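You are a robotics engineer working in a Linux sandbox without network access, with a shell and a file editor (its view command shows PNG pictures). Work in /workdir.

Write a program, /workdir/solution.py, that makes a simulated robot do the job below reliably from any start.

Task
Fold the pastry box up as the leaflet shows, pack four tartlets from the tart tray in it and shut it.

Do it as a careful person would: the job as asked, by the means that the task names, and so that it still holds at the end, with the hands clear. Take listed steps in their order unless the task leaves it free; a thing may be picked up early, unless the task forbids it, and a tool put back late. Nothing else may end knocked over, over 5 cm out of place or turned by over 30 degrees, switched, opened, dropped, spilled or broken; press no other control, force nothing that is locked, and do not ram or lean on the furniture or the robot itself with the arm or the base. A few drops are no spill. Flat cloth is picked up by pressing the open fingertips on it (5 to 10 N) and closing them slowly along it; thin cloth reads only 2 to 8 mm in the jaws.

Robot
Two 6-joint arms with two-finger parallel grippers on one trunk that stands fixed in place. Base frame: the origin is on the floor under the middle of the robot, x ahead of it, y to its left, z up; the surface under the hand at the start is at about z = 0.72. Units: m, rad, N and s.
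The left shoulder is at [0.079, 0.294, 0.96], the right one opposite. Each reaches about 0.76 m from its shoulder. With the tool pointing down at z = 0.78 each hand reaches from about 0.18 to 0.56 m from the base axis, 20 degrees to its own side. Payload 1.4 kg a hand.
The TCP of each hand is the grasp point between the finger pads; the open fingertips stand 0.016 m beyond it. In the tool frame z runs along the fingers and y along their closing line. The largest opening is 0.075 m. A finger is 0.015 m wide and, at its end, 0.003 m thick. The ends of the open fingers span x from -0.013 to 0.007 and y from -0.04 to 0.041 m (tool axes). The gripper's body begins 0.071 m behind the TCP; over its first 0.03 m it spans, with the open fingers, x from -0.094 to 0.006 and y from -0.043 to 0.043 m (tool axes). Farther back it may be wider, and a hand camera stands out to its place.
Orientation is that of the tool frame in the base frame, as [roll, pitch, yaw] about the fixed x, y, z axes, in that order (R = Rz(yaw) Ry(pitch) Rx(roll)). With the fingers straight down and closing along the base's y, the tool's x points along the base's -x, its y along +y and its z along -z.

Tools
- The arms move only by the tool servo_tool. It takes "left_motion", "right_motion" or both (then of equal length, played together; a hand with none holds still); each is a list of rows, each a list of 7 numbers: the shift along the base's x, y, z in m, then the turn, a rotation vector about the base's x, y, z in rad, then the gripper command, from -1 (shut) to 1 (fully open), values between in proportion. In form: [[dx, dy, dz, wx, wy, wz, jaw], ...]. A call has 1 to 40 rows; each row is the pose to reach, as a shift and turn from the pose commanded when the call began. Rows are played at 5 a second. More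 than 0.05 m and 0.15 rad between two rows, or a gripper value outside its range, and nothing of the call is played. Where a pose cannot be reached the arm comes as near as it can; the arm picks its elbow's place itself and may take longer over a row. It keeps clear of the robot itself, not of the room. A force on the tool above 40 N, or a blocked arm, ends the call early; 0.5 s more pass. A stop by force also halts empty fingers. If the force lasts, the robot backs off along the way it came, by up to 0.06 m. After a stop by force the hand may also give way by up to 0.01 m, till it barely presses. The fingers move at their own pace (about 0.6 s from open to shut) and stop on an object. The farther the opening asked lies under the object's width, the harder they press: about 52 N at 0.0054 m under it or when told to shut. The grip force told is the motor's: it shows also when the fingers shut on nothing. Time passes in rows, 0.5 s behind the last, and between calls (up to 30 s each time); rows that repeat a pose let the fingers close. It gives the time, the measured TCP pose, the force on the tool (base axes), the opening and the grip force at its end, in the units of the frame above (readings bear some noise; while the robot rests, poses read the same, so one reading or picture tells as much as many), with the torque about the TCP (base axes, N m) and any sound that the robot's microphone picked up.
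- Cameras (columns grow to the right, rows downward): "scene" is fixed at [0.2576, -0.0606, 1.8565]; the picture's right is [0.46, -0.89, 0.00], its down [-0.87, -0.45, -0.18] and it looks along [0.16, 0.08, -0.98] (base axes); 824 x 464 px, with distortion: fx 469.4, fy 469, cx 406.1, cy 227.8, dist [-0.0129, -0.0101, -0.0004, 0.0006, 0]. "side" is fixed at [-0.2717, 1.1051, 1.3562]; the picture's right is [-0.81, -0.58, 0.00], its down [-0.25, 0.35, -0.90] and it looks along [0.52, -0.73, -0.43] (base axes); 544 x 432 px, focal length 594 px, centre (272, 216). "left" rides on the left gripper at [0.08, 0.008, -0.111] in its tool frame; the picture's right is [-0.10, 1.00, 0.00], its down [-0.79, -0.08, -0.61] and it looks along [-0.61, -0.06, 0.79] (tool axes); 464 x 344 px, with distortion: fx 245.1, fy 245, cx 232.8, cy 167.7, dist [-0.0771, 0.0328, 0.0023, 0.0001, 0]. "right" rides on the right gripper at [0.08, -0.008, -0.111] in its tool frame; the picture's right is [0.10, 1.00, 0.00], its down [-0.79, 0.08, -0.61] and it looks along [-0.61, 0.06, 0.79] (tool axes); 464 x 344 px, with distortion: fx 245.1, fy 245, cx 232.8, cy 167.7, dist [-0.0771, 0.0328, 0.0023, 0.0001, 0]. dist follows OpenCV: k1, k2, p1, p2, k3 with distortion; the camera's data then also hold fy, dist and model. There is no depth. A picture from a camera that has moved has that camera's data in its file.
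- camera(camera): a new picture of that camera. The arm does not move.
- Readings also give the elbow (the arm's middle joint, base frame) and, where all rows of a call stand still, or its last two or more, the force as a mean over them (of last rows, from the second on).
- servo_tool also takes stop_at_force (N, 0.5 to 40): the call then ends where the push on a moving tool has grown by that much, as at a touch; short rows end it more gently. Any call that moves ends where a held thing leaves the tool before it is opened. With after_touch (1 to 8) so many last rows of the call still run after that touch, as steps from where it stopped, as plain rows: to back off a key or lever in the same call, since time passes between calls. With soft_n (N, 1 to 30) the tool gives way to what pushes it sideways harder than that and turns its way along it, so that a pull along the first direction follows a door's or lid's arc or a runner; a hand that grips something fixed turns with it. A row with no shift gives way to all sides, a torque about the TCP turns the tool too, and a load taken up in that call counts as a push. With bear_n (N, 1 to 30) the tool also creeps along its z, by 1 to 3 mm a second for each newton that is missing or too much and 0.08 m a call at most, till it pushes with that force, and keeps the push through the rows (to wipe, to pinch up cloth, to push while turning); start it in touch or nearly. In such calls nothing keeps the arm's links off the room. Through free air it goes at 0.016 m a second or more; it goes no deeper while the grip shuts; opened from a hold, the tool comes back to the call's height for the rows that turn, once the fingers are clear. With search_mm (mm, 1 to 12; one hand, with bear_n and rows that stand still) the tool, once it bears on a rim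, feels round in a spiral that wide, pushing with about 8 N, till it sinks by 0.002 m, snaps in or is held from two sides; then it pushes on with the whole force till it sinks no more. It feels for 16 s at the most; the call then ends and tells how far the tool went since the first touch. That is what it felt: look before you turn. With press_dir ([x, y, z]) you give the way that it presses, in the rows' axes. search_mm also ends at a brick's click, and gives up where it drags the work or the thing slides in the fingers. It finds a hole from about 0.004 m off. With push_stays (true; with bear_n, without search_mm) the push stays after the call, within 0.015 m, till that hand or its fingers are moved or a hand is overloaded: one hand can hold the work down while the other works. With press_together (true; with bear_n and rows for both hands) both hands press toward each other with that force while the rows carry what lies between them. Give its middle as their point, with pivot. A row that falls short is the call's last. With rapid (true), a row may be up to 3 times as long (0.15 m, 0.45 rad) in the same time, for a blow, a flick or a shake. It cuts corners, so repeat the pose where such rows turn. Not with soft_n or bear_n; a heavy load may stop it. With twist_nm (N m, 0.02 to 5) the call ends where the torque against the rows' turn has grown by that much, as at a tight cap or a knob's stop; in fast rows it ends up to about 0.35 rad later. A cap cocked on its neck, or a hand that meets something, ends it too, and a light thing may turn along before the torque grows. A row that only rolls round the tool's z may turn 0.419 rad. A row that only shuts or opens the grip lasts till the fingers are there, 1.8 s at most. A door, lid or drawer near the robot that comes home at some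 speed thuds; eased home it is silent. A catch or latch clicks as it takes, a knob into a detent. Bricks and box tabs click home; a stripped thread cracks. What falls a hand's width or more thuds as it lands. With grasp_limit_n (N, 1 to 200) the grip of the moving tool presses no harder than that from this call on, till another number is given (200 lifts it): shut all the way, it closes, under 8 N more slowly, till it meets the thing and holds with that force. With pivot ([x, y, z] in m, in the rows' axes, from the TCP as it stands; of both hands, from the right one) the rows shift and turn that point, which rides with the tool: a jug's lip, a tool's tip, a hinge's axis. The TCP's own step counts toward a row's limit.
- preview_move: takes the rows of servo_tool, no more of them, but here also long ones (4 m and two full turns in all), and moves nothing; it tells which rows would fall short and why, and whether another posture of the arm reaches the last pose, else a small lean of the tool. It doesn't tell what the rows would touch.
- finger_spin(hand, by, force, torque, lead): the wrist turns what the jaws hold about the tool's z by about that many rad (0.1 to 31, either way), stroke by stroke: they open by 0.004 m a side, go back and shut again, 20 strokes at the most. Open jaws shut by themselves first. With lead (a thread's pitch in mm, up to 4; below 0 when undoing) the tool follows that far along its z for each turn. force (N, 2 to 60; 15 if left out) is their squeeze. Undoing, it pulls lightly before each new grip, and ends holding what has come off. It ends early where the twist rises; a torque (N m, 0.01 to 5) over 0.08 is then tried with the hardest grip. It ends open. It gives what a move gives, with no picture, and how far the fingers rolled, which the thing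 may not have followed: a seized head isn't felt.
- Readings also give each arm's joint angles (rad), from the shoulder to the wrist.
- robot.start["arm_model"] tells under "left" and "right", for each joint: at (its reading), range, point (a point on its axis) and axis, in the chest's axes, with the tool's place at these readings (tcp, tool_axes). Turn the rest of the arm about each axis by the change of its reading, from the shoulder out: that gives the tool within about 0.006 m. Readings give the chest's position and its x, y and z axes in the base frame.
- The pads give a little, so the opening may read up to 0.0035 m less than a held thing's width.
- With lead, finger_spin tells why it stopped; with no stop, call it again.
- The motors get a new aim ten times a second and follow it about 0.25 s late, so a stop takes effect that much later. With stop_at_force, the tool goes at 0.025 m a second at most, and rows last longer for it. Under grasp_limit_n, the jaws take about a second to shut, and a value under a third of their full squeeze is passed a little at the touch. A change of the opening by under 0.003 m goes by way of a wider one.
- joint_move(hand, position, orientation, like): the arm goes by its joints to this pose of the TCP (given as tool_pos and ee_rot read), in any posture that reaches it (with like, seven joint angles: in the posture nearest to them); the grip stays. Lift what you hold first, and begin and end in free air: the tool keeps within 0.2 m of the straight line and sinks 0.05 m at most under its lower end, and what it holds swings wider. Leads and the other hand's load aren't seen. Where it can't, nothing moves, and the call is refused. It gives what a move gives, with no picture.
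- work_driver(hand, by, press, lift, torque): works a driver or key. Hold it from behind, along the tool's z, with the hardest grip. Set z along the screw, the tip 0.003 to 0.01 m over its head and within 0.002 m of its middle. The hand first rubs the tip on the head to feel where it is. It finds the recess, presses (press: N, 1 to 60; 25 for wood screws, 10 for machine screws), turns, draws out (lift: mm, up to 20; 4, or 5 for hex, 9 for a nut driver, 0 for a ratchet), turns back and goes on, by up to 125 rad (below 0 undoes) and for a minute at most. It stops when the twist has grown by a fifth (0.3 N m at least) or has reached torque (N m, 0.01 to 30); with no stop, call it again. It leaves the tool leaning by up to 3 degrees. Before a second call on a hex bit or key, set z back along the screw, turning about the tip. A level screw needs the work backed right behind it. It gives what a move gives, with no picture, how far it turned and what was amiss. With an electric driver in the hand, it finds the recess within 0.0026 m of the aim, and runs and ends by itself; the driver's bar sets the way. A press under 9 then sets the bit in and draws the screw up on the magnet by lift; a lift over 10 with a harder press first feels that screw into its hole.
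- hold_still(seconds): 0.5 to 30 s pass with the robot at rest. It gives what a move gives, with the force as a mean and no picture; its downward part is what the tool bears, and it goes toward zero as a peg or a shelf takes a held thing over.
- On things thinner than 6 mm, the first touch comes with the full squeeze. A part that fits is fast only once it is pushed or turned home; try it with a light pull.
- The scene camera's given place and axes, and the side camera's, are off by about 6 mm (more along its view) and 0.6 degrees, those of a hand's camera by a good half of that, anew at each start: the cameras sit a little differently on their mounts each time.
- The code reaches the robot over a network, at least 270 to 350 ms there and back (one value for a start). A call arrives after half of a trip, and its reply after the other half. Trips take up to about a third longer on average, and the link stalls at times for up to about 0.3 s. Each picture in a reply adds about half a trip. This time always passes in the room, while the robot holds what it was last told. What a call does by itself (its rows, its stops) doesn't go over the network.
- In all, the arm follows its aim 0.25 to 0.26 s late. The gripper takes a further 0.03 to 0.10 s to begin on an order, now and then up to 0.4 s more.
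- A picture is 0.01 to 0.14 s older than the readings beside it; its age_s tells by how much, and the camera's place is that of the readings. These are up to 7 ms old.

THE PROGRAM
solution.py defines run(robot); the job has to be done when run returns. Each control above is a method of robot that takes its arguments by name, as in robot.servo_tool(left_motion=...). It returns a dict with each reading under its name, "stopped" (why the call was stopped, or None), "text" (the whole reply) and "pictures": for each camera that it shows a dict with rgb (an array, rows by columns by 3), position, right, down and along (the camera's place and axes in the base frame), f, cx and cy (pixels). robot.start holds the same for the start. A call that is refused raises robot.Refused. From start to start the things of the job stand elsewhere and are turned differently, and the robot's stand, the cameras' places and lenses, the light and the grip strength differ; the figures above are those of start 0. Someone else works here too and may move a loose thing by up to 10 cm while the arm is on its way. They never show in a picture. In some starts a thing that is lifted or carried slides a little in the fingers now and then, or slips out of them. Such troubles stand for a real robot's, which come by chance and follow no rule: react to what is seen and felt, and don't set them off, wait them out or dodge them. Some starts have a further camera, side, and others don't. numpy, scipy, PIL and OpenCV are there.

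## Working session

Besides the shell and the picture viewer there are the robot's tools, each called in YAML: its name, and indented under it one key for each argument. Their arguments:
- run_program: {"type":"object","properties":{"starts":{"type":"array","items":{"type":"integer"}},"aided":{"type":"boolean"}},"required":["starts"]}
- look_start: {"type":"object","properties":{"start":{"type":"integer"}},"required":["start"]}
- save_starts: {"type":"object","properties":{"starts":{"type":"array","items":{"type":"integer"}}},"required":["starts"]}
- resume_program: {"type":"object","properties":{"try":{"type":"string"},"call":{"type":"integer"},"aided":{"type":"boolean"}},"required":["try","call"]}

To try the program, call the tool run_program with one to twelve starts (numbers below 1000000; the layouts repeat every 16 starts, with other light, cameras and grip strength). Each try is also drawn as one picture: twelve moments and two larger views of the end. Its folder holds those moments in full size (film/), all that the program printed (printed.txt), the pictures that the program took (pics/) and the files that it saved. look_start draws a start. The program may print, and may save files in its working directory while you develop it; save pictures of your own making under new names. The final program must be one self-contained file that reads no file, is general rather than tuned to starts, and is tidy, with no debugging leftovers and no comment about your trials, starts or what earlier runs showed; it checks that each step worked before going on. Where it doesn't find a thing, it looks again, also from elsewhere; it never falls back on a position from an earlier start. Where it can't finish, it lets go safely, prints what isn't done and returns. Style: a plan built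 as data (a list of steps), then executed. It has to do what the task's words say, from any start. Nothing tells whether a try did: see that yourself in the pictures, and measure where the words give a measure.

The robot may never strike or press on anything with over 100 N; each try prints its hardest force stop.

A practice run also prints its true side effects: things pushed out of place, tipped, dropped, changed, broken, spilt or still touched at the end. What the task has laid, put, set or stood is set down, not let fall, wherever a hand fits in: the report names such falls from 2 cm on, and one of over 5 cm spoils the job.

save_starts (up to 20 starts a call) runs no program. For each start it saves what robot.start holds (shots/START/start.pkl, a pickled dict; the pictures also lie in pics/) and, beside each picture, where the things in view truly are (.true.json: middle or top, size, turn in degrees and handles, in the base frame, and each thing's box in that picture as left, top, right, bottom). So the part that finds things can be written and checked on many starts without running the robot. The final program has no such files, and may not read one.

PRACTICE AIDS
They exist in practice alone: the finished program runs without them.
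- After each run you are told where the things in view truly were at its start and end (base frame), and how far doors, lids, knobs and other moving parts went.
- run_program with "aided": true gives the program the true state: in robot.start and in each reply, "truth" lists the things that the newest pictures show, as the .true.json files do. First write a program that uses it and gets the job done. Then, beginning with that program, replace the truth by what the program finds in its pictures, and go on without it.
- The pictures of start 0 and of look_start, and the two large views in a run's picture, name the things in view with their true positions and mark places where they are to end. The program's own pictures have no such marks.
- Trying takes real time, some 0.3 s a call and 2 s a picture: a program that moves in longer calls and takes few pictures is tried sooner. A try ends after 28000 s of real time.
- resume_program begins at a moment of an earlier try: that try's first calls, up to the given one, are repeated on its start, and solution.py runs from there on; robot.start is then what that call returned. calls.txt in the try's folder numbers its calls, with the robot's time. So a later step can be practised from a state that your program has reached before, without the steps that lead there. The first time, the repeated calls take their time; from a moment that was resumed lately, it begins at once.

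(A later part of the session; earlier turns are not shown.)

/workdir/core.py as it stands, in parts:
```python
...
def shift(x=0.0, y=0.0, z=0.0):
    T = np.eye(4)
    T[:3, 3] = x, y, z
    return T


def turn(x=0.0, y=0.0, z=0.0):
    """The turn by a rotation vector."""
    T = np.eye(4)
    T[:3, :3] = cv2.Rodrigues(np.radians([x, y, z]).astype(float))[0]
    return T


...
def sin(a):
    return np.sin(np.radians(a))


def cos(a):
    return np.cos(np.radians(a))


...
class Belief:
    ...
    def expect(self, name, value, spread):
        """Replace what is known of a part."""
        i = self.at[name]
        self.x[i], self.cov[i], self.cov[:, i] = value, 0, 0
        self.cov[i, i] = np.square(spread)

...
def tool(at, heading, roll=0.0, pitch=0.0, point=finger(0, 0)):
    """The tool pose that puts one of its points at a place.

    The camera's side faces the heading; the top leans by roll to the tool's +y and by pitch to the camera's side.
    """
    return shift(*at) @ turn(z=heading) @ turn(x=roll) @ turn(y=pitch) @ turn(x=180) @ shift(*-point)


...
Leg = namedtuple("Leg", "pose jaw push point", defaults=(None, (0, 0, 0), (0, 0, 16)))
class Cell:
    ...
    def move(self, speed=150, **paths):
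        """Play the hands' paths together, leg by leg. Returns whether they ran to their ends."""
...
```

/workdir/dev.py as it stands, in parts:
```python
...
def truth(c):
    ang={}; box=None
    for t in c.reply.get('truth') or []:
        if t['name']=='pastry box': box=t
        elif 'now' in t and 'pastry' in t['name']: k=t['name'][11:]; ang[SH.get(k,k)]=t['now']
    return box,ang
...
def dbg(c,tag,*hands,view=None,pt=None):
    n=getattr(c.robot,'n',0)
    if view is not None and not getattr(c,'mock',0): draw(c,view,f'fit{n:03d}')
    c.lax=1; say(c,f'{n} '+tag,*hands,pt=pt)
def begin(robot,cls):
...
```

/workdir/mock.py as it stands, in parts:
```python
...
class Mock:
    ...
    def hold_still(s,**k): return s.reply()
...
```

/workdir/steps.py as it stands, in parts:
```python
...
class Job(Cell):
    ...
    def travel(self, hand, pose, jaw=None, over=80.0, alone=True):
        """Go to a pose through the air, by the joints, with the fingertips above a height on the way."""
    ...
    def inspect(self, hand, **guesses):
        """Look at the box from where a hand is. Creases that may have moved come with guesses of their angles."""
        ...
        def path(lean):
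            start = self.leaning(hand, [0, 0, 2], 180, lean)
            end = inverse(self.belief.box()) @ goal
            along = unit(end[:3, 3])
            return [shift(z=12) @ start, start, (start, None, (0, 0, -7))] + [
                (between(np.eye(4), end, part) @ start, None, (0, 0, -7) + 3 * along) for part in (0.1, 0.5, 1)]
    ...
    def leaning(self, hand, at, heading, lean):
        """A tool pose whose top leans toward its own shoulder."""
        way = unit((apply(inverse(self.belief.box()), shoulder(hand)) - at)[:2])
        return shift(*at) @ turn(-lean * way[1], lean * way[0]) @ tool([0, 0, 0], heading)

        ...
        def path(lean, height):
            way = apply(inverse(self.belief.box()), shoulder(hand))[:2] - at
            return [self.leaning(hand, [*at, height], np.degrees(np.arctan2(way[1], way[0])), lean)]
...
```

```bash
cd /workdir && cat steps.py && cat solution.py && cat dev.py && cat fits.py && cat mock.py
```

```text
from core import *
from dev import dbg, aid  # DEV


# ------------------------------------------------------------------ the job

def grip(frames, panel, point, back, flip):
    """The tool pose that holds a panel with its fingertips at a point; back is the way from there to the wrist."""
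    T = shift(*point, CARD / 2)
    T[:3, 1], T[:3, 2] = (0, 0, flip), (-cos(back), -sin(back), 0)
    T[:3, 0] = np.cross(T[:3, 1], T[:3, 2])
    return frames[NAMES.index(panel)] @ T @ shift(*-finger(0, 0))


def other(hand):
    return HANDS[hand == "left"]


SPRING = 26.0  # a crease springs back by about this angle
PARKS = {"left": tool([250, 520, 940], 205), "right": tool([280, -330, 930], 180)}


def about(point, x=0.0, y=0.0, z=0.0):
    return shift(*point) @ turn(x, y, z) @ shift(*-np.array(point))


class Job(Cell):
    """The steps of the job."""

    def frames(self, **angles):
        return panel_frames([angles.get(name, self.belief[name]) for name in CREASES])

    def slack(self, hand, path):
        """The least margin along a path: to the ends of the arm's range, to the trunk and to the table."""
        margins = []
        for leg in (Leg(*leg) if isinstance(leg, tuple) else Leg(leg) for leg in path):
            pose, aim = self.belief.box() @ leg.pose, self.command(hand, leg)
            margins += [margin(hand, self.belief.read(hand, pose)), margin(hand, aim), trunk_gap(hull(hand, aim)) / 2,
                        ((hull(hand, pose)[:, 2] - RADII)[:-10].min() - TABLE - 6) / 2]
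        return min(margins)

    def choose(self, path, options, enough=6):
        """The first option (a hand and more arguments of path) that is well in reach, else the best one."""
        tried = []
        for option in options:
            tried.append((self.slack(option[0], path(*option[1:])), option))
            if tried[-1][0] >= enough:
                break
        slack, best = max(tried, key=lambda trial: trial[0])
        print("choose", *(x if isinstance(x, str) else round(float(x)) for x in best), f"slack {slack:.0f}")  # DEV
        return best

    def travel(self, hand, pose, jaw=None, over=80.0, alone=True):
        """Go to a pose through the air, by the joints, with the fingertips above a height on the way."""
        box = self.belief.box()
        if alone and abs(self.reading(other(hand))[1, 3] - PARKS[other(hand)][1, 3]) > 30:
            self.park(other(hand))

        def raised(T):
            return shift(z=max(0, over - apply(T, [finger(side, self.jaw[hand]) for side in (1, -1)])[:, 2].min())) @ T

        def in_range(T):
            return np.clip(joints(hand, self.belief.read(hand, box @ T))[0], JOINT_LOW + [4, 4, 25, 4, 4, 4], JOINT_HIGH - 4)

        def posed(q):
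            return inverse(box) @ self.belief.true(hand, links(hand, q)[-1])
        for _ in range(3):
            q0, q1 = (in_range(raised(T)) for T in (self.pose(hand), pose))
            way = [posed(in_range(raised(posed(q0 + part * (q1 - q0)))))
                   for part in np.linspace(0, 1, 2 + int(abs(q1 - q0).max() / 20))]
            self.trim[hand] *= 0
            self.move(220, **{hand: [*way[:-1], (way[-1], jaw), pose]}, grasp_limit_n=200)
            if np.linalg.norm(self.lag(hand)[:3]) < 20 and np.linalg.norm(self.lag(hand)[3:]) < 8:
                return
        raise Failed(f"the {hand} hand did not get to its place")

    def park(self, hand):
        self.travel(hand, inverse(self.belief.box()) @ PARKS[hand], 75, alone=False)

    def inspect(self, hand, **guesses):
        """Look at the box from where a hand is. Creases that may have moved come with guesses of their angles."""
        self.belief.loosen("box", [10, 10, 3])
        view, fits = self.view(hand), []
        guesses = aid(self, view, guesses)  # DEV
        for wide in (False, True):
            for angles in itertools.product(*guesses.values()):
                belief = copy.deepcopy(self.belief)
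                for name, angle in zip(guesses, angles):
                    belief.expect(name, angle, 15)
                fits.append((belief.see_box(view, wide), belief))
            share, belief = max(fits, key=lambda fit: fit[0])
            if share > 0.7:
                break
        if share >= 0.5:
            self.belief = belief
        dbg(self, f"see {share:.2f} d{self.drift:.1f} " + " ".join(f"{n} {self.belief[n]:.0f}~{self.belief.spread(n):.0f}" for n in guesses), view=view)  # DEV
        return share >= 0.5

    def drag(self, goal):
        """Slide the flat blank to a place with two fingertips pressed on its bottom."""
        def path(lean):
            start = self.leaning(hand, [0, 0, 2], 180, lean)
            end = inverse(self.belief.box()) @ goal
            along = unit(end[:3, 3])
            return [shift(z=12) @ start, start, (start, None, (0, 0, -7))] + [
                (between(np.eye(4), end, part) @ start, None, (0, 0, -7) + 3 * along) for part in (0.1, 0.5, 1)]
        hand = "left"
        _, lean = self.choose(path, [(hand, lean) for lean in (0, 10, 20, 30)])
        self.travel(hand, shift(z=50) @ path(lean)[0], 70)
        self.inspect(hand)
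        self.move(60, **{hand: path(lean)})
        dbg(self, "dragged", hand)  # DEV
        moved = self.pose(hand) @ inverse(path(lean)[1])
        self.move(100, **{hand: [self.pose(hand), shift(z=70) @ self.pose(hand)]})
        self.carried(moved)
        self.inspect(hand)

    def carried(self, moved):
        """The box has been moved by this much."""
        box = self.belief.box() @ moved
        yaw = self.belief["box"][2] + np.degrees(np.arctan2(moved[1, 0], moved[0, 0]))
        self.belief.expect("box", [*box[:2, 3], yaw], [15, 15, 8])

    def leaning(self, hand, at, heading, lean):
        """A tool pose whose top leans toward its own shoulder."""
        way = unit((apply(inverse(self.belief.box()), shoulder(hand)) - at)[:2])
        return shift(*at) @ turn(-lean * way[1], lean * way[0]) @ tool([0, 0, 0], heading)

    def hinge(self, name, along=0.0):
        """A frame under a crease, on its parent: x points out over the flat flap, and y along the crease."""
        parent, point, axis, _ = PANELS[name]
        at = np.array(point) + along * np.abs(axis)
        return self.frames()[NAMES.index(parent)] @ shift(*at) @ turn(z=np.degrees(np.arctan2(axis[0], -axis[1])))

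    def survey(self, hand, at, **guesses):
        """Look at the box from above a point of it."""
        def path(lean, height):
            way = apply(inverse(self.belief.box()), shoulder(hand))[:2] - at
            return [self.leaning(hand, [*at, height], np.degrees(np.arctan2(way[1], way[0])), lean)]
        _, *how = self.choose(path, [(hand, lean, 85) for lean in (0, 10, 20, 30, 40, -10)])
        self.travel(hand, path(*how)[0], 75, over=55)
        return self.inspect(hand, **guesses)

    def pinch_up(self, ear):
        """Raise a flat ear a little: one finger pins its crease, the other takes its end, and the hand rolls in."""
        length = np.ptp(np.array(PANELS[ear][3])[:, 1])

        def leg(x, z, lean, jaw, press, heading, pitch):
            inner = finger(-1 if heading == 90 else 1, jaw, 3)
            pose = shift(x, 0, z) @ turn(y=-lean) @ tool([0, 0, 0], heading, 0, pitch, inner)
            return Leg(self.hinge(ear, 99 * np.sign(PANELS[ear][3][0][0])) @ pose, jaw, (0, 0, -press), inner)
        hand, *how = self.choose(
            lambda *how: [leg(-8, 55, -3, 62, 0, *how), leg(-8, 0, -3, 62, 20, *how), leg(-2, 0, 48, 44, 12, *how)],
            [(hand, heading, pitch) for pitch in (0, 10, -10, 20, -20) for hand in HANDS for heading in (90, 270)])
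        jaw = length + 16
        self.travel(hand, leg(-8, 55, -3, jaw, 0, *how).pose, jaw, over=50)
        self.inspect(hand)
        self.move(**{hand: [leg(-8, 12, -3, jaw, 0, *how)]})
        self.settle(hand)
        self.move(70, **{hand: [leg(-8, 3, -3, jaw, 0, *how), leg(-8, -1, -3, jaw, 20, *how)]})
        self.move(40, **{hand: [leg(-8, -1, -3, jaw - 9, 20, *how)._replace(jaw=0)] * 5}, grasp_limit_n=9)
        dbg(self, "closed", hand)  # DEV
        for leans in ((4, 11), (18, 25), (32, 40), (44, 48)):
            jaw = np.clip(self.opening(hand), length - 4, length + 8)
            self.move(60, **{hand: [leg(min(-2, length - jaw - 1), -1, lean, jaw, np.interp(lean, [25, 45], [20, 12]), *how)._replace(jaw=0) for lean in leans]})
            dbg(self, "rolled", hand)  # DEV
        self.move(200, **{hand: [leg(-3, 3, 48, self.opening(hand) + 6, 0, *how), leg(-8, 8, 48, 70, 0, *how)]}, grasp_limit_n=200)
        self.move(120, **{hand: [leg(-30, 35, 38, 75, 0, *how), leg(-30, 60, 0, 75, 0, *how)]})
        self.inspect(hand, **{ear: (0, 25)})

    def lever_up(self, side, ear):
        """Hold a side by its half-raised ear and turn it up against the table, with a new grip for each stroke."""
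        s, e = np.sign(PANELS[ear][3][1])

        def held(angle, flip, skew):
            frames = self.frames(**{ear: 58, side: angle})
            return grip(frames, ear, (s * 100, e * 106), e * (90 - s * skew), flip) @ shift(-3, 0, 4)

        def stroke(start, sweep, *how):
            return [held(angle, *how) for angle in np.linspace(start, start + sweep, 6)]

        def options(start, hands, flips):
            return [(hand, start, sweep, flip, start + skew) for sweep in (66, 58, 50, 42, 34) if start + sweep < 105
                    for skew in (15, 5, 25, 10, 20, 0, -10) for hand in hands for flip in flips]
        hand, angle, sweep, flip, skew = self.choose(stroke, options(self.belief[side], HANDS, (1, -1)), 2)
        self.travel(hand, shift(0, e * 20, 45) @ held(angle, flip, skew), 40, over=45)
        self.inspect(hand)
        near = held(angle, flip, skew)
        self.move(**{hand: [shift(0, e * 20, 10) @ near]})
        self.settle(hand)
        self.move(50, **{hand: [shift(0, e * 20, -5) @ near, (shift(0, e * 6, -4) @ near, 14), (near, 0), near]})
        dbg(self, "clamped", hand)  # DEV
        while self.opening(hand) > 0.8:
            self.move(90, **{hand: stroke(angle, sweep, flip, skew)[1:]})
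            dbg(self, "turned", hand)  # DEV
            angle += sweep - SPRING
            back = held(angle, flip, skew)
            if angle > 54:
                break
            _, _, sweep, _, skew = self.choose(stroke, options(angle, [hand], [flip]), 2)
            again = held(angle, flip, skew)
            self.move(100, **{hand: [back, (back, 9), back, again, again, (again, 0), again]})
            dbg(self, "again", hand)  # DEV
        else:
            back = self.pose(hand)
        self.move(100, **{hand: [back, (back, 20), back, back @ shift(z=-45)]})
        self.survey(hand, (s * 70, e * 50), **{side: (angle,), ear: (30,)})

    def set_wall(self, side, goal):
        """Clamp a raised side and bend it so far past its goal that it springs back to it."""
        s, start = np.sign(PANELS[side][1][0]), self.belief[side]
        end = goal + SPRING * np.sign(goal - start)

        def held(angle, flip, pitch, y):
            return grip(self.frames(**{side: angle}), side, (s * 90, y), 90 - s * (90 + pitch), flip) @ shift(-3)

        def path(first, *how):
            near, out = held(first, *how), s * 18 * (cos(start) - cos(first))
            return [(shift(out, 0, 50) @ near, 46), (shift(out) @ near, 46), (near, 0), near] + [
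                held(angle, *how) for angle in (*np.linspace(first, end, 4)[1:], goal)]
        hand, *how = self.choose(path, [(hand, max(start, first), flip, pitch, y) for first in (78, 84, 90) for pitch in (0, 15, -15, 30, -30)
                                        for y in (0, -40, 40) for hand in HANDS for flip in (1, -1)])
        self.travel(hand, path(*how)[0][0], 46, over=50)
        self.inspect(hand)
        legs = path(*how)
        self.move(60, **{hand: legs[:4]})
        dbg(self, "clamped", hand)  # DEV
        self.move(80, **{hand: legs[4:-1]})
        dbg(self, "turned", hand)  # DEV
        self.move(100, **{hand: [legs[-1], (legs[-1], 30), legs[-1], shift(z=50) @ legs[-1]]})
        self.inspect(hand, **{side: (goal,)})

    def fold_ear(self, ear, goal):
        """Fold an ear in: one finger pins the bottom of the box while the other sweeps the ear round."""
        s, e = np.sign(PANELS[ear][3][1])
        end = goal + SPRING

        def leg(angle, jaw, z, press, side):
            """The angle is that of the closing line, from the flat ear's direction toward the outside."""
            heading = np.degrees(np.arctan2(e * cos(angle), s * sin(angle))) - 90 * side
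            anchor = finger(side, jaw, 3)
            pose = tool([s * 57.5, e * 56, z], heading, 6 * side, 28 if side * s * e < 0 else 0, anchor)
            return Leg(pose, jaw, (0, 0, -press), anchor)

        def path(side):
            last = 4.5 + 24 * cos(end) + 27 * sin(end)
            return [leg(45, 75, 50, 0, side), leg(45, 75, 12, 0, side), leg(45, 75, 3, 0, side), leg(45, 75, 0, 12, side),
                    leg(30, 62, 0, 12, side), leg(10, 52, 0, 12, side), leg(-5, 36, 0, 12, side),
                    leg(90 - end, last, 0, 12, side), leg(90 - end, last, 0, 12, side)]
        hand, side = self.choose(path, [(hand, side) for hand in HANDS for side in (1, -1)])
        self.travel(hand, path(side)[0].pose, 75, over=50)
        self.inspect(hand)
        legs = path(side)
        self.move(**{hand: legs[1:2]})
        self.settle(hand)
        self.move(70, **{hand: legs[2:4]})
        dbg(self, "pinned", hand)  # DEV
        self.move(70, **{hand: legs[4:]})
        dbg(self, "swept", hand)  # DEV
        self.move(80, **{hand: [leg(0, 45, 0, 12, side), leg(0, 45, 4, 0, side), leg(0, 45, 55, 0, side)]})
        self.inspect(hand, **{ear: (goal,)})
import sys; sys.path.insert(0,'/workdir')
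from dev import *
from steps import *
def cal(c):
    load(c,'cal6',False); c.park('right')
J=Job
def run(robot):
    job=begin(robot,Job)
    play(job,[(cal,),(J.drag,shift(390,190,720)),(J.pinch_up,'LBE'),(J.lever_up,'LS','LBE'),(J.set_wall,'LS',88),(J.pinch_up,'RBE'),(J.lever_up,'RS','RBE'),(J.set_wall,'RS',88),
      (J.fold_ear,'LFE',80),(J.fold_ear,'RFE',80),(J.fold_ear,'LBE',92),(J.fold_ear,'RBE',92)])
import pickle,os,glob
from core import *
np.set_printoptions(precision=1,suppress=True,linewidth=220)
SH={'left side':'LS','right side':'RS','left front ear':'LFE','right front ear':'RFE','left back ear':'LBE','right back ear':'RBE','front wall':'FW','wall top':'WT','inner wall':'IW','back wall':'BW','lid':'LID','left lid wing':'LW','right lid wing':'RW','lid flap':'TUCK'}
f1=lambda v:' '.join('%.1f'%x for x in v)
f0=lambda v:' '.join('%.0f'%x for x in v)
LOG=[]
def truth(c):
    ang={}; box=None
    for t in c.reply.get('truth') or []:
        if t['name']=='pastry box': box=t
        elif 'now' in t and 'pastry' in t['name']: k=t['name'][11:]; ang[SH.get(k,k)]=t['now']
    return box,ang
def say(c,tag,*hands,pt=None):
    box,ang=truth(c); s=tag
    for h in hands:
        p=finger(0,0) if pt is None else pt
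        LOG.append((h,c.aim[h],c.reading(h),c.reply[h+'_contact_force'],c.reply[h+'_ft_torque'],tag)); pickle.dump(LOG,open('log.pkl','wb'))
        s+=f" | {h[0]} {f1(apply(c.pose(h),p))} F {f0(c.force(h))} w{c.opening(h):.1f}"
        if c.reply[h+'_grip_force']>1.5: s+=f" g{c.reply[h+'_grip_force']:.0f}"
    if box: s+=f" | box {f0(apply(inverse(c.belief.box()),1000*np.array(box['centre'])))} y{(box['yaw']-c.belief['box'][2]+180)%360-180:.0f} t{box['tilt']:.0f}"
    s+=' '+' '.join(f'{k}{v:.0f}' for k,v in ang.items() if abs(v)>0.9)
    snd=[l for l in c.reply['text'].split('\n') if not l.startswith(('left_','right_','time_s','chest','left joints','right joints','Pictures','pictures'))]
    snd=' '.join(l for l in snd if not l.startswith(('stops so far','taken','stopped'))).replace('approached as far as the arm can','').replace('; the commanded pose is now the measured one','')
    print(s,snd[:110])
    if 'out of reach' in c.reply['text'] and not getattr(c,'lax',0): raise SystemExit
def from_truth(c,box=True,spread=(8,8,3)):
    b,ang=truth(c)
    if box and b: c.belief.expect('box',[b['centre'][0]*1e3,b['centre'][1]*1e3,b['yaw']],spread)
    for k,v in ang.items(): c.belief.expect(k,v,0.3 if abs(v)<1 else 1)
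def draw(c,view,name,sc=2):
    im=view.rgb[:,:,::-1]; im=(255*np.clip(im/np.percentile(im,99.5),0,1)**0.75).astype(np.uint8); im=cv2.resize(im,None,fx=sc,fy=sc,interpolation=cv2.INTER_CUBIC)
    F=inverse(c.belief.eye(view))@c.belief.panels()
    for p in view.pixels(on_panels(F,RIM_PANEL,RIM_POINT+[0,0,1.5])):
        if abs(p).max()<2000: cv2.circle(im,tuple(((p+.5)*sc-.5).round().astype(int)),1,(255,0,0),-1)
    cv2.imwrite(name+'.png',im)
def look(c,h,wide=False,quiet=False):
    v=c.view(h); a=apply(c.pose(h),finger(0,0)) if h in HANDS else np.zeros(3)
    s=c.belief.see_box(v,wide)
    if not quiet: print('  look',h,'%.2f'%s,c.belief.debug['found'],'innov',f1(apply(c.pose(h),finger(0,0))-a) if h in HANDS else '','box',c.belief['box'])
    return v
def save(c,key): pickle.dump((c.belief.x,c.belief.cov,c.mounts,c.trim,c.aim,c.jaw,c.goal),open(f'{key}.pkl','wb'))
def load(c,key,aim=True):
    f=sorted(glob.glob(f'/workdir/runs/*/{key}.pkl'))[-1]; d=pickle.load(open(f,'rb')); c.belief.x,c.belief.cov,c.mounts=d[:3]
    if aim: c.trim,c.aim,c.jaw,c.goal=d[3:]
def natural(c,h,p):
    d=apply(inverse(c.belief.box()),shoulder(h))-p
    return np.degrees(np.arctan2(d[1],d[0]))
def reachable(c,h,p,heading,need=4):
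    "least outward lean"
    a=natural(c,h,np.array(p,float))
    for lean in range(0,50,5):
        T=shift(*p)@turn(-lean*sin(a),lean*cos(a),0)@tool([0,0,0],heading)
        if margin(h,c.belief.box()@T)>need: break
    return T
def park(c,h):
    return inverse(c.belief.box())@tool([300,400 if h=='left' else -330,900],180)
def calibrate(c):
    from_truth(c)
    c.move(right=[(park(c,'right'),75)])
    for h,views in (('left',[([0,0,150],180),([0,60,110],110),([0,-60,90],215),([-30,-40,50],150)]),('right',[([0,0,150],215),([0,-60,90],265),([0,-70,90],160),([20,-70,50],215)])):
        got=False
        for i,(p,head) in enumerate(views):
            T=reachable(c,h,p,head)
            c.move(**{h:[(T,75),T,T]},speed=200); v=c.view(h)
            if not got: got=c.belief.see_fingers(v,c.opening(h))
            a=apply(c.pose(h),finger(0,0)); s=c.belief.see_box(v,wide=i<2)
            print('cal',h[0],'%.2f'%s,c.belief.debug['found'],'innov',f1(apply(c.pose(h),finger(0,0))-a),got,'lag',c.lag(h))
        c.move(**{h:[park(c,h)]},speed=200)

def leaning(c,h,p,heading,lean,point=finger(0,0)):
    a=natural(c,h,np.array(p,float))
    return shift(*p)@turn(-lean*sin(a),lean*cos(a),0)@tool([0,0,0],heading,point=point)

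_y=np.load('/workdir/col.npy')
def balls(h,T,j):
    F=list(links(h,joints(h,T)[0])); F[-1]=T; x=_y; P=[];R=[]
    def add(k,a,b,r,n,r2=None):
        u=np.linspace(0,1,n)[:,None]; P.append(apply(F[k],(1-u)*np.array(a)+u*np.array(b))); R.append(r+u[:,0]*((r if r2 is None else r2)-r))
    for s in(-1,1): add(4,[0,s*(j/2+3),8],[-40,s*(j/2+25),-55],8,4,8)
    add(4,[x[8],-50,-85],[x[8],50,-85],8,4)
    add(4,[x[12],-x[13],x[14]],[x[12],x[13],x[14]],x[15],4)
    add(4,[-44,0,x[16]],[-44,0,x[17]],x[18],3)
    add(4,[x[19],0,x[20]],[x[21],0,x[22]],x[23],3,x[24])
    add(2,[x[25],0,x[26]],[x[27],0,x[28]],x[29],3,x[30])
    add(1,[30,0,50],[225,0,62],45,6,30)
    return np.concatenate(P),np.concatenate(R)
def arm_gap2(A,B,ja=0,jb=0):
    P,R=balls('left',A,ja);Q,S=balls('right',B,jb); return (np.linalg.norm(P[:,None]-Q,axis=2)-R[:,None]-S).min()
def body_gap(h,T,j=0):
    P,R=balls(h,T,j); q=np.abs(P-[-200,0,788])-[364,450,88]
    return (np.linalg.norm(np.maximum(q,0),axis=1)+np.minimum(q.max(1),0)-R).min()

# ---- harness
class Counted:
    def __init__(s,robot,n): s.r=robot; s.n=n; s.start=robot.start; s.Refused=robot.Refused
    def __getattr__(s,k):
        f=getattr(s.r,k)
        def g(**kw):
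            s.n+=1; r=f(**kw)
            if r.get('stopped'): print('  !!',s.n,r['stopped'][:90])
            return r
        return g
QUIET=[]
def dbg(c,tag,*hands,view=None,pt=None):
    n=getattr(c.robot,'n',0)
    if view is not None and not getattr(c,'mock',0): draw(c,view,f'fit{n:03d}')
    c.lax=1; say(c,f'{n} '+tag,*hands,pt=pt)
def begin(robot,cls):
    "a fresh job, or the saved one of the moment that is resumed"
    t=robot.start['time_s']; job=cls.__new__(cls)
    if t<0.5:
        job.__init__(Counted(robot,0)); job.step=0; job.mock=type(robot).__name__=='Mock'; return job
    best=None
    for f in glob.glob('/workdir/runs/*/state_*.pkl'):
        d=pickle.load(open(f,'rb')); r=d['reply']
        e=abs(r['time_s']-t)/1000+sum(np.abs(np.array(r[h+'_tool_pos'])-robot.start[h+'_tool_pos']).sum() for h in HANDS)
        if best is None or e<best[0]-1e-9 or (abs(e-best[0])<1e-9 and f>best[1]): best=(e,f,d)
    e,f,d=best; print('resumed',f[14:],'%.4f'%e); n=d.pop('calls'); job.__dict__.update(d); job.robot=Counted(robot,n); job.mock=False; job.reply={**d['reply'],**robot.start}
    return job
def keep(job):
    d={k:v for k,v in job.__dict__.items() if k!='robot'}; d['reply']={k:v for k,v in job.reply.items() if k!='pictures'}; d['calls']=job.robot.n
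    pickle.dump(d,open(f'state_{job.robot.n:04d}.pkl','wb'))
def play(job,plan,first=None):
    if first is not None: job.step=first
    while job.step<len(plan):
        f,*a=plan[job.step]; f(job,*a); job.step+=1
        job.reply=job.robot.hold_still(seconds=0.5); keep(job)
        say(job,f'== step {job.step-1} {f.__name__} {[x for x in a if isinstance(x,(str,int))]} call {job.robot.n} t{job.reply["time_s"]:.0f}')

AID=True
def aid(c,view,guesses):
    box,ang=truth(c)
    if not c.mock: pickle.dump(dict(camera=view.camera,pic=c.reply['pictures'][view.camera],tool=view.tool,belief=c.belief,guesses=guesses,ang=ang,box=box,jaw=dict(c.jaw)),open(f'view{c.robot.n:03d}.pkl','wb'))
    if c.mock:
        for k,v in guesses.items(): c.belief.expect(k,v[-1],1)
        return {}
    if not AID: return guesses
    for k,v in ang.items(): c.belief.expect(k,v,0.3 if abs(v)<1 else 1)
    for k in guesses:
        if k not in ang: print('   no truth for',k)
    return {k:v for k,v in guesses.items() if k not in ang}
import cv2,numpy as np,sys,glob,os
run=sorted(glob.glob('/workdir/runs/*'))[-1] if sys.argv[1]=='-' else glob.glob(f'/workdir/runs/{int(sys.argv[1]):03d}_*')[0]
fs=[f'{run}/fit{int(n):03d}.png' for n in sys.argv[4:]] or sorted(glob.glob(run+'/fit*.png'))
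cols=int(sys.argv[2]); sc=float(sys.argv[3]); ims=[]
for f in fs:
    i=cv2.resize(cv2.imread(f),None,fx=sc,fy=sc,interpolation=cv2.INTER_AREA); cv2.putText(i,os.path.basename(f)[:-4],(3,14),0,0.5,(0,255,255),1); ims.append(i)
h=max(i.shape[0] for i in ims); w=max(i.shape[1] for i in ims)
M=np.zeros(((len(ims)+cols-1)//cols*h,min(cols,len(ims))*w,3),np.uint8)
for k,i in enumerate(ims): M[k//cols*h:k//cols*h+i.shape[0],k%cols*w:k%cols*w+i.shape[1]]=i
cv2.imwrite('/workdir/v/a.png',M); print(len(ims),M.shape)
# dry run of solution.py on a kinematic stand-in: python3 mock.py START
import sys,pickle,importlib,os,tempfile
sys.path.insert(0,'/workdir')
import dev
from core import *
import core
class Mock:
    class Refused(Exception): pass
    def __init__(s,n):
        s.start=pickle.load(open(f'/workdir/shots/{n}/start.pkl','rb'))
        import json,glob
        s.start['truth']=json.load(open(glob.glob(f'/workdir/shots/{n}/pics/*scene*.true.json')[0]))['things']
        c=Cell(s); s.T=dict(c.aim); s.m=c.mounts; s.j={h:75 for h in HANDS}; s.n=0; s.rows=0
    def reply(s):
        r=dict(s.start,stopped=None,text='')
        for h in HANDS:
            r[h+'_tool_pos']=s.T[h][:3,3]/1000; r[h+'_ee_rot']=Rotation.from_matrix(s.T[h][:3,:3]).as_euler('xyz'); r[h+'_gripper_width']=max(1.7,s.j[h])/1000
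        return r
    def servo_tool(s,**kw):
        s.n+=1; A=dict(s.T); worst={}
        n=max(len(kw.get(h+'_motion',[])) for h in HANDS); s.rows+=n
        for i in range(n):
            for h in HANDS:
                if h+'_motion' in kw:
                    r=kw[h+'_motion'][i]; T=turn(*np.degrees(r[3:6]))@A[h]; T[:3,3]=A[h][:3,3]+1000*np.array(r[:3]); s.T[h]=T; s.j[h]=(r[6]+1)*37.5
                    worst['reach '+h]=min(worst.get('reach '+h,99),margin(h,T))
                    worst['body '+h]=min(worst.get('body '+h,99),dev.body_gap(h,T,s.j[h]))
            worst['arms']=min(worst.get('arms',99),dev.arm_gap2(s.T['left'],s.T['right'],s.j['left'],s.j['right'])-8)
        bad={k:round(v) for k,v in worst.items() if v<0}
        if bad:
            import traceback
            ln=[f.lineno for f in traceback.extract_stack() if f.filename.endswith(('solution.py','steps.py'))]
            print('!! line',ln,bad,{h:joints(h,s.T[h])[0].round() for h in HANDS if 'reach '+h in bad},file=sys.stderr)
        return s.reply()
    def hold_still(s,**k): return s.reply()
    def preview_move(s,**k): return dict(text='')
    def camera(s,camera):
        p=dict(s.start['pictures'].get(camera,s.start['pictures']['scene']))
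        if camera in HANDS:
            T=s.T[camera]@s.m[camera]; p.update(position=T[:3,3]/1000,right=T[:3,0],down=T[:3,1],along=T[:3,2],rgb=p['rgb']*0)
        return dict(pictures={camera:p},stopped=None,text='')
if __name__=='__main__':
    import solution,io,contextlib
    for n in sys.argv[1:]:
        os.chdir(tempfile.mkdtemp()); m=Mock(int(n))
        buf=io.StringIO()
        with contextlib.redirect_stdout(buf): solution.run(m)
        print('\n'.join(l.split(' | ')[0] for l in buf.getvalue().split('\n') if 'choose' in l))
        print('start',n,'calls',m.n,'rows',m.rows)
```

```bash
cd /workdir && ls runs | tail -8 && cat runs/050_start6/printed.txt | cut -c1-220 && ls runs/050_start6/film start0/pics && cat runs/050_start6/calls.txt | head -50 | cut -c1-100
```

```text
043_start6
044_start6
045_start6
046_start6
047_start6
048_start6
049_start6
050_start6
resumed 039_start6/state_0008.pkl 0.0020
choose left 90 0 slack 12
10 see 0.90 d0.2  | box 17 -10 1 y-2 t0  
15 closed | l -96.1 106.9 -2.6 F -1 1 19 w45.3 g12 | box 16 -8 2 y-2 t0 LBE1 
16 rolled | l -96.0 105.1 2.8 F 1 1 18 w41.1 g11 | box 16 -8 2 y-2 t0 LBE15 
17 rolled | l -95.6 100.1 7.5 F 0 1 20 w41.1 g11 | box 16 -8 2 y-2 t0 LBE29 
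18 rolled | l -95.8 95.5 12.0 F -0 2 14 w41.0 g10 | box 16 -8 2 y-2 t0 LBE44 
19 rolled | l -96.2 93.2 13.7 F -2 1 13 w40.5 g7 | box 16 -8 2 y-2 t0 LBE52 
22 see 0.90 d0.3  | box 16 -10 1 y-2 t0 LBE23 
== step 2 pinch_up ['LBE'] call 23 t40 | box 16 -10 1 y-2 t0 LBE23 
choose left 0 58 -1 25 slack 3
25 see 0.95 d0.4  | box 17 -13 1 y-2 t0 LBE23 
29 clamped | l -89.1 89.3 28.3 F -1 3 7 w2.2 g59 | box 22 -27 2 y-2 t0 LBE54 
30 turned | l -68.0 91.6 23.8 F -2 -0 2 w2.2 g59 | box 8 -27 2 y-5 t0 LBE53 LS57 
choose left 32 66 -1 57 slack 4
31 again | l -75.3 87.1 33.4 F -1 -1 7 w1.8 g59 | box 11 -35 1 y-3 t0 LBE54 LS28 
32 turned | l -55.2 94.3 10.4 F -4 -1 3 w1.6 g59 | box 3 -25 7 y-5 t3 LBE54 LS92 
choose left 0 85 slack 46
35 see 0.86 d0.4  | box 17 -8 2 y-2 t0 LBE29 LS46 
== step 3 lever_up ['LS', 'LBE'] call 36 t69 | box 17 -8 2 y-2 t0 LBE29 LS46 
choose left 78 1 0 0 slack 19
38 see 0.75 d1.3  | box 19 -5 2 y-2 t0 LS46 LBE29 
39 clamped | l -74.2 -6.2 16.1 F 0 -0 2 w2.0 g59 | box 30 -7 3 y-2 t1 LS76 LBE29 
40 turned | l -68.3 0.3 14.2 F -2 1 4 w2.0 g59 | box 29 -1 5 y-3 t2 LS111 LBE30 FW1 BW-10 
42 see 0.90 d1.1  | box 18 -5 2 y-2 t0 LS56 LBE28 FW1 RFE1 
== step 4 set_wall ['LS', 88] call 43 t84 | box 18 -5 2 y-2 t0 LS56 LBE28 FW1 RFE1 
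choose left 90 10 slack 16
45 see 0.89 d0.6  | box 19 -10 2 y-2 t0 LBE28 RFE1 LS56 
51 closed | l 96.0 104.1 -5.7 F 2 0 18 w52.2 g10 | box 18 -7 1 y-1 t0 LBE28 RFE1 LS56 
52 rolled | l 95.3 100.7 0.3 F -0 1 18 w51.5 g6 | box 18 -7 1 y-1 t0 RBE15 LBE28 RFE1 LS56 
53 rolled | l 96.3 90.6 2.4 F 3 -1 16 w29.7 | box 18 -5 1 y-1 t0 RBE4 LBE28 RFE1 LS56 
54 rolled | l 95.6 83.2 -2.1 F -1 0 10 w0.0 g46 | box 19 -1 1 y-0 t0 RBE4 RFE1 LBE28 LS56 
55 rolled | l 95.9 82.6 -1.4 F -1 -0 9 w0.0 g45 | box 19 -1 1 y-0 t0 RBE4 RFE1 LBE28 LS56 
58 see 0.92 d1.3  | box 18 -10 1 y-2 t0 RBE4 LBE28 RFE1 LS56 
== step 5 pinch_up ['RBE'] call 59 t111 | box 18 -10 1 y-2 t0 RBE4 LBE28 RFE1 LS56 
choose left 0 50 -1 0 slack 8
61 see 0.88 d1.0  | box 15 -12 1 y-2 t0 RBE4 LBE28 LS56 RFE1 
66 clamped | l 99.5 95.0 13.2 F 2 1 0 w0.2 g45 | box 15 -12 1 y-2 t0 RBE4 LBE28 RFE1 LS56 
choose left 0 85 slack 30
69 see 0.97 d0.3  | box 17 -10 1 y-2 t0 RBE4 LBE28 RFE1 LS56 
== step 6 lever_up ['RS', 'RBE'] call 70 t131 | box 17 -10 1 y-2 t0 RBE4 LBE28 RFE1 LS56 
choose left 78 1 0 0 slack 16
72 see 0.98 d1.6  | box 15 -8 1 y-2 t0 RBE4 RFE1 LS56 LBE28 
73 clamped | l 79.8 4.6 5.7 F 2 0 -0 w0.1 g45 | box 15 -8 1 y-2 t0 RBE4 RFE1 LS56 LBE28 
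74 turned | l 77.3 3.0 5.7 F 3 -1 -3 w0.1 g45 | box 15 -8 1 y-2 t0 RBE4 RFE1 LS56 LBE28 
76 see 0.91 d2.0  | box 16 -8 1 y-2 t0 RBE4 RFE1 LS56 LBE28 
== step 7 set_wall ['RS', 88] call 77 t147 | box 16 -8 1 y-2 t0 RBE4 RFE1 LS56 LBE28 
choose left 1 slack 28
79 see 0.80 d1.0  | box 20 -6 1 y-2 t0 LS56 LBE28 RFE1 RBE4 
84 pinned | l -84.0 -87.9 4.7 F 1 -0 13 w75.2 | box 22 -4 1 y-1 t0 LFE-2 LS53 RFE1 LBE28 RBE4 
85 swept | l -47.3 -78.5 2.3 F 1 -2 10 w24.2 | box -117 27 2 y76 t0 LFE9 LS58 RFE1 LBE28 BW-4 RBE4 
87 see 0.00 d0.1  | box -137 -14 -53 y101 t49 FW-3 LS56 RFE1 LBE28 BW-2 
== step 8 fold_ear ['LFE', 80] call 88 t167 | box -137 -14 -53 y101 t49 FW-3 LS56 RFE1 LBE28 BW-2 
choose left 1 slack 33
90 see 0.00 d1.3  | box -230 -160 -424 y126 t109  
93 pinned | l 80.9 -80.7 2.5 F -2 1 12 w75.0 | box -230 -160 -424 y125 t110  
94 swept | l 49.3 -70.1 0.4 F -0 -1 14 w22.9 | box -230 -160 -424 y125 t110  
   no truth for RFE
96 see 0.00 d0.9 RFE 1~1 | box -230 -160 -424 y125 t110  
== step 9 fold_ear ['RFE', 80] call 97 t184 | box -230 -160 -424 y125 t110  
choose left -1 slack 34
99 see 0.00 d0.8  | box -230 -160 -424 y124 t110  
104 pinned | l -85.4 87.1 1.9 F 2 0 11 w74.4 | box -231 -161 -424 y124 t110  
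105 swept | l -55.2 74.7 -0.9 F 3 3 10 w16.3 | box -231 -161 -424 y124 t110  
   no truth for LBE
107 see 0.00 d0.9 LBE 28~1 | box -231 -161 -424 y124 t110  
== step 10 fold_ear ['LBE', 92] call 108 t202 | box -231 -161 -424 y124 t110  
choose left -1 slack 32
110 see 0.00 d0.9  | box -231 -161 -424 y123 t110  
113 pinned | l 80.1 81.7 2.4 F 1 -1 10 w74.8 | box -231 -161 -424 y123 t110  
114 swept | l 46.4 68.5 -0.2 F -1 1 14 w16.7 | box -231 -161 -424 y123 t110  
   no truth for RBE
116 see 0.00 d1.4 RBE 4~1 | box -231 -161 -424 y123 t110  
== step 11 fold_ear ['RBE', 92] call 117 t220 | box -231 -161 -424 y123 t110  
runs/050_start6/film:
00_14s.png
01_27s.png
02_46s.png
03_61s.png
04_79s.png
05_91s.png
06_110s.png
07_124s.png
08_152s.png
09_172s.png
10_206s.png
11_220s.png

start0/pics:
000_left.json
000_left.png
000_right.json
000_right.png
000_scene.json
000_scene.png
000_side.json
000_side.png
1 2.4 s servo_tool
2 3.8 s hold_still
3 6.8 s servo_tool
4 7.2 s camera
5 12.3 s servo_tool
6 14.4 s servo_tool
7 14.9 s camera
8 16.4 s hold_still
9 18.6 s servo_tool
10 18.9 s camera
11 20.8 s servo_tool
12 21.9 s servo_tool
13 23.0 s servo_tool
14 24.8 s servo_tool
15 27.3 s servo_tool
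16 29.1 s servo_tool
17 30.6 s servo_tool
18 32.1 s servo_tool
19 33.4 s servo_tool
20 35.1 s servo_tool
21 37.5 s servo_tool
22 37.9 s camera
23 39.9 s hold_still
24 43.8 s servo_tool
25 44.2 s camera
26 46.1 s servo_tool
27 47.4 s servo_tool
28 48.5 s servo_tool
29 50.6 s servo_tool
30 53.6 s servo_tool
31 58.2 s servo_tool
32 61.1 s servo_tool
33 64.0 s servo_tool
34 66.7 s servo_tool
35 67.1 s camera
36 69.2 s hold_still
37 72.9 s servo_tool
38 73.3 s camera
39 77.0 s servo_tool
40 79.1 s servo_tool
41 82.0 s servo_tool
42 82.3 s camera
43 84.3 s hold_still
44 88.1 s servo_tool
45 88.5 s camera
46 90.3 s servo_tool
47 91.4 s servo_tool
48 92.5 s servo_tool
49 93.6 s servo_tool
50 96.2 s servo_tool
```

View /workdir/start0/pics/000_scene.png

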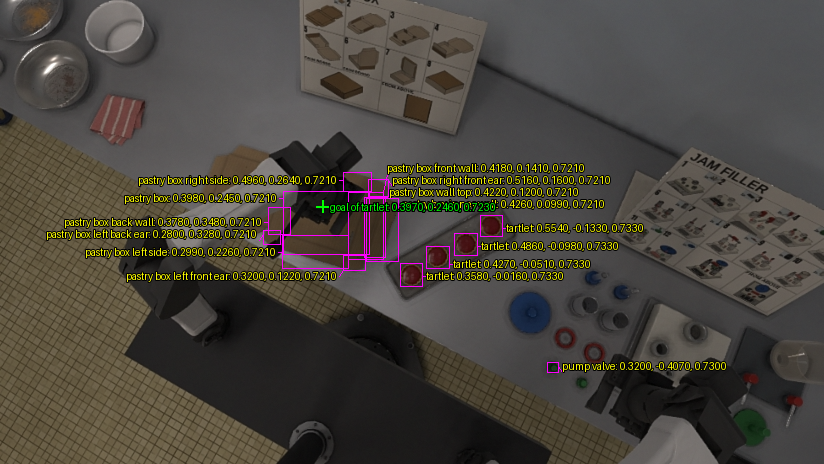

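```bash
cd /workdir && cat > solution.py <<'EOF'
import sys; sys.path.insert(0,'/workdir')
from dev import *
from steps import *
def pin(c):
    T=c.leaning('right',[35,-55,0],250,25)
    c.travel('right',shift(z=70)@T,0,alone=False)
    c.inspect('right')
    c.move(70,right=[shift(z=10)@T,shift(z=3)@T,(T,0,(0,0,-10))])
    dbg(c,'pinned','right')
def sweep(c,angles,hold=0,press=0):
    def at(a,r=27,f=0):
        p=[-81.5-r*cos(a)-4*sin(a),25,1.5+r*sin(a)-4*cos(a)]
        return Leg(shift(*p)@turn(x=-15)@tool([0,0,0],95),0,(0,0,-f))
    for a in angles:
        a0=c.belief['LS']
        c.move(80,left=[at(x) for x in np.linspace(a0-20,a,7)]+([at(a,f=press)] if press else []))
        dbg(c,f'at {a}','left')
        if hold: c.reply=c.robot.hold_still(seconds=hold); dbg(c,'held','left')
        c.move(80,left=[at(x) for x in np.linspace(a,40,7)])
        dbg(c,'released','left')
        c.belief.expect('LS',truth(c)[1]['LS'],1)
def run(robot):
    c=begin(robot,Job)
    T=shift(-125,25,25)@turn(x=-15)@tool([0,0,0],95)
    c.travel('left',shift(z=50)@T,0)
    pin(c)
    c.move(80,left=[T])
    sweep(c,[105],10)
    sweep(c,[105,105,135,160,180])
    sweep(c,[180],5,15)
    c.reply=c.robot.hold_still(seconds=20); dbg(c,'later')
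EOF
python3 mock.py 6 2>&1 | head
```

```text
!! line [25, 72] {'body left': -73} {}
!! line [26, 6, 72] {'body right': -81} {}
!! line [26, 8] {'body right': -95} {}
!! line [27] {'body left': -94} {}
!! line [28, 16] {'body left': -95} {}
!! line [28, 19] {'body left': -96} {}
!! line [29, 16] {'body left': -95} {}
!! line [29, 19] {'body left': -96} {}
!! line [29, 16] {'body left': -95} {}
!! line [29, 19] {'body left': -96} {}
```

resume_program:
  try: "050_start6"
  call: 43
  aided: true

```text
start 6: the program ran to its end; ended at 165 s after 22 calls; force stops 0; side effects: tart box is still touched; picture: runs/051_start6/film.png
truly, at the start (base frame, m): pastry box middle [0.465, 0.142, 0.721], turned -3.0 degrees; tartlet middle [0.422, -0.109, 0.733], turned -98.0 degrees; pastry box inside top [0.465, 0.144, 0.723], turned -3.0 degrees; tartlet middle [0.499, -0.111, 0.733], turned -75.0 degrees; tartlet middle [0.649, -0.132, 0.733], turned -29.0 degrees; tartlet middle [0.573, -0.13, 0.733], turned -52.0 degrees; pastry box left front ear middle [0.359, 0.042, 0.721], turned to 0.0 degrees (shut 90.0, open 0.0); pastry box left side middle [0.365, 0.148, 0.721], turned to 0.0 degrees (shut 90.0, open 0.0); pastry box inner wall middle [0.456, -0.006, 0.721], turned to 0.0 degrees (shut 90.0, open 0.0); pastry box wall top middle [0.457, 0.015, 0.721], turned to 0.0 degrees (shut 90.0, open 0.0); pastry box left back ear middle [0.371, 0.252, 0.721], turned to 0.0 degrees (shut 90.0, open 0.0); tart tray middle [0.536, -0.12, 0.724], turned -98.0 degrees; pastry box front wall middle [0.459, 0.037, 0.721], turned to -0.0 degrees (shut 90.0, open 0.0); pastry box back wall middle [0.47, 0.247, 0.721], turned to -0.0 degrees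 (shut 90.0, open 0.0); hopper lid middle [0.46, -0.407, 0.736], turned -90.0 degrees; pastry box right front ear middle [0.558, 0.031, 0.721], turned to 0.0 degrees (shut 90.0, open 0.0)
truly, at the end (base frame, m): pastry box middle [0.41, 0.159, 0.721], turned -12.0 degrees; tartlet middle [0.422, -0.109, 0.733], turned -98.0 degrees; pastry box inside top [0.41, 0.16, 0.723], turned -12.0 degrees; tartlet middle [0.499, -0.111, 0.733], turned -75.0 degrees; tartlet middle [0.649, -0.132, 0.733], turned -29.0 degrees; tartlet middle [0.573, -0.13, 0.733], turned -52.0 degrees; pastry box left side middle [0.32, 0.177, 0.737], turned to 55.2 degrees (shut 90.0, open 0.0); pastry box front wall middle [0.389, 0.056, 0.722], turned to 1.1 degrees (shut 90.0, open 0.0); pastry box wall top middle [0.384, 0.034, 0.722], turned to 0.2 degrees (shut 90.0, open 0.0); pastry box right front ear middle [0.486, 0.035, 0.722], turned to 1.2 degrees (shut 90.0, open 0.0); pastry box left back ear middle [0.349, 0.276, 0.742], turned to 27.6 degrees (shut 90.0, open 0.0); pastry box inner wall middle [0.38, 0.013, 0.723], turned to 0.0 degrees (shut 90.0, open 0.0); pastry box right side middle [0.508, 0.138, 0.722], turned to 0.9 degrees (shut 90.0, open 0.0); pastry box left front ear middle [0.298, 0.074, 0.737], turned to 0.0 degrees (shut 90.0, open 0.0); pastry box back wall middle [0.431, 0.262, 0.721], turned to 0.0 degrees (shut 90.0, open 0.0); pastry box right back ear middle [0.529, 0.241, 0.722], turned to 0.2 degrees (shut 90.0, open 0.0)
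truly, parts that move: pastry box left front ear turns from 90 (shut) to 0 (open) degrees: 0 at the start, 0 to 0 on the way, 0 at the end; pastry box left side turns from 90 (shut) to 0 (open) degrees: 0 at the start, 0 to 110.6 on the way, 55.2 at the end; pastry box inner wall turns from 90 (shut) to 0 (open) degrees: 0 at the start, 0 to 0 on the way, 0 at the end; pastry box wall top turns from 90 (shut) to 0 (open) degrees: 0 at the start, 0 to 0.2 on the way, 0.2 at the end; pastry box left back ear turns from 90 (shut) to 0 (open) degrees: 0 at the start, 0 to 53.8 on the way, 27.6 at the end; pastry box front wall turns from 90 (shut) to 0 (open) degrees: -0 at the start, -0 to 1.4 on the way, 1.1 at the end; pastry box back wall turns from 90 (shut) to 0 (open) degrees: -0 at the start, -10.2 to 0.3 on the way, 0 at the end; pastry box right front ear turns from 90 (shut) to 0 (open) degrees: 0 at the start, 0 to 1.4 on the way, 1.2 at the end
resumed 050_start6/state_0043.pkl 0.0055
46 see 0.88 d1.0  | box 14 -6 2 y-2 t0 LS55 FW1 LBE28 RFE1 RS1 BW-1 
47 pinned | r 31.9 -56.9 3.0 F -2 -2 11 w0.0 g43 | box 14 -6 1 y-2 t0 FW1 LS55 RFE1 RS1 LBE28 
49 at 105 | l -98.2 27.1 26.8 F -0 -0 -0 w0.0 g45 | box 14 -6 1 y-2 t0 LS77 FW1 LBE28 RFE1 RS1 
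50 held | l -97.7 27.3 26.6 F -3 1 -0 w0.0 g45 | box 15 -6 1 y-2 t0 LS77 FW1 LBE28 RFE1 RS1 
51 released | l -115.0 26.0 16.4 F -2 0 2 w0.0 g45 | box 15 -6 1 y-2 t0 LS47 FW1 LBE28 RFE1 RS1 
52 at 105 | l -98.4 27.1 26.5 F -4 0 -0 w0.0 g45 | box 15 -6 1 y-2 t0 LS76 FW1 LBE28 RFE1 
53 released | l -114.8 26.1 16.8 F -1 1 3 w0.0 g45 | box 15 -6 1 y-2 t0 LS46 FW1 LBE28 RFE1 
54 at 105 | l -99.1 27.0 26.8 F -3 1 1 w0.0 g45 | box 15 -6 1 y-2 t0 LS74 FW1 LBE28 RFE1 
55 released | l -114.9 25.8 16.7 F -1 0 2 w0.0 g45 | box 15 -6 1 y-2 t0 LS46 FW1 LBE28 RFE1 
56 at 135 | l -94.5 27.3 25.7 F -7 1 7 w0.0 g45 | box 15 -6 1 y-2 t0 LS82 FW1 LBE28 RFE1 the left forearm leant on something, up to 6 N
57 released | l -113.9 25.2 16.1 F -0 -1 2 w0.0 g45 | box 15 -6 1 y-2 t0 LS49 FW1 LBE28 RFE1 
58 at 160 | l -87.9 26.6 18.5 F -7 1 9 w0.0 g45 | box 16 -6 1 y-2 t0 LS95 FW1 LBE28 RFE1 the left forearm leant on something, up to 17 N
59 released | l -112.2 25.4 15.7 F -0 0 3 w0.0 g46 | box 16 -5 1 y-2 t0 LS52 FW1 LBE28 RFE1 
60 at 180 | l -89.1 26.4 12.6 F -10 2 12 w0.0 g45 | box 16 -6 1 y-2 t0 LS96 FW1 LBE28 RFE1 the left forearm leant on something, up to 12 N
61 released | l -109.3 25.6 16.2 F 1 -0 1 w0.0 g45 | box 18 -5 1 y-3 t0 LS54 FW1 LBE28 RFE1 the left forearm leant on something, up to 4 N
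62 at 180 | l -98.3 29.5 -0.7 F -0 -2 12 w0.0 g45 | box 18 -5 1 y-3 t0 LS92 FW1 LBE28 RFE1 the left forearm leant on something, up to 8 N
63 held | l -98.3 29.6 -0.7 F -1 -2 10 w0.0 g46 | box 18 -5 1 y-3 t0 LS91 FW1 LBE28 RFE1 
64 released | l -104.8 24.4 16.2 F 2 0 -1 w0.0 g45 | box 22 -3 1 y-5 t0 LS55 FW1 RFE1 LBE28 
65 later | box 22 -3 1 y-5 t0 LS55 FW1 RFE1 LBE28
```

```bash
cd /workdir && ls runs/051_start6/film; cat show.py
```

```text
00_14s.png
01_27s.png
02_39s.png
03_52s.png
04_64s.png
05_76s.png
06_82s.png
07_93s.png
08_114s.png
09_128s.png
10_144s.png
11_165s.png
import cv2,numpy as np,sys,glob,os
# show.py run pattern cols scale [x0 y0 x1 y1]
run=sys.argv[1]; run=sorted(glob.glob('/workdir/runs/*'))[-1] if run=='-' else glob.glob(f'/workdir/runs/{int(run):03d}_*')[0]
fs=[]
for pat in sys.argv[2].split(','): fs+=sorted(glob.glob(f'{run}/pics/*{pat}*.png'))
if os.environ.get('N'): fs=eval('fs['+os.environ['N']+']')
cols=int(sys.argv[3]); sc=float(sys.argv[4]); crop=[int(a) for a in sys.argv[5:9]]
ims=[]
for f in fs:
    i=cv2.imread(f)
    if crop: i=i[crop[1]:crop[3],crop[0]:crop[2]]
    i=cv2.resize(i,None,fx=sc,fy=sc,interpolation=cv2.INTER_CUBIC if sc>1 else cv2.INTER_AREA)
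    i=(255*np.clip(i/np.percentile(i,99.5),0,1)**0.75).astype(np.uint8)
    cv2.putText(i,os.path.basename(f)[:-4],(3,14),0,0.45,(0,255,255),1); ims.append(i)
h=max(i.shape[0] for i in ims); w=max(i.shape[1] for i in ims)
M=np.zeros(((len(ims)+cols-1)//cols*h,min(cols,len(ims))*w,3),np.uint8)
for k,i in enumerate(ims): M[k//cols*h:k//cols*h+i.shape[0],k%cols*w:k%cols*w+i.shape[1]]=i
cv2.imwrite('/workdir/v/a.png',M); print(len(ims),M.shape)
```

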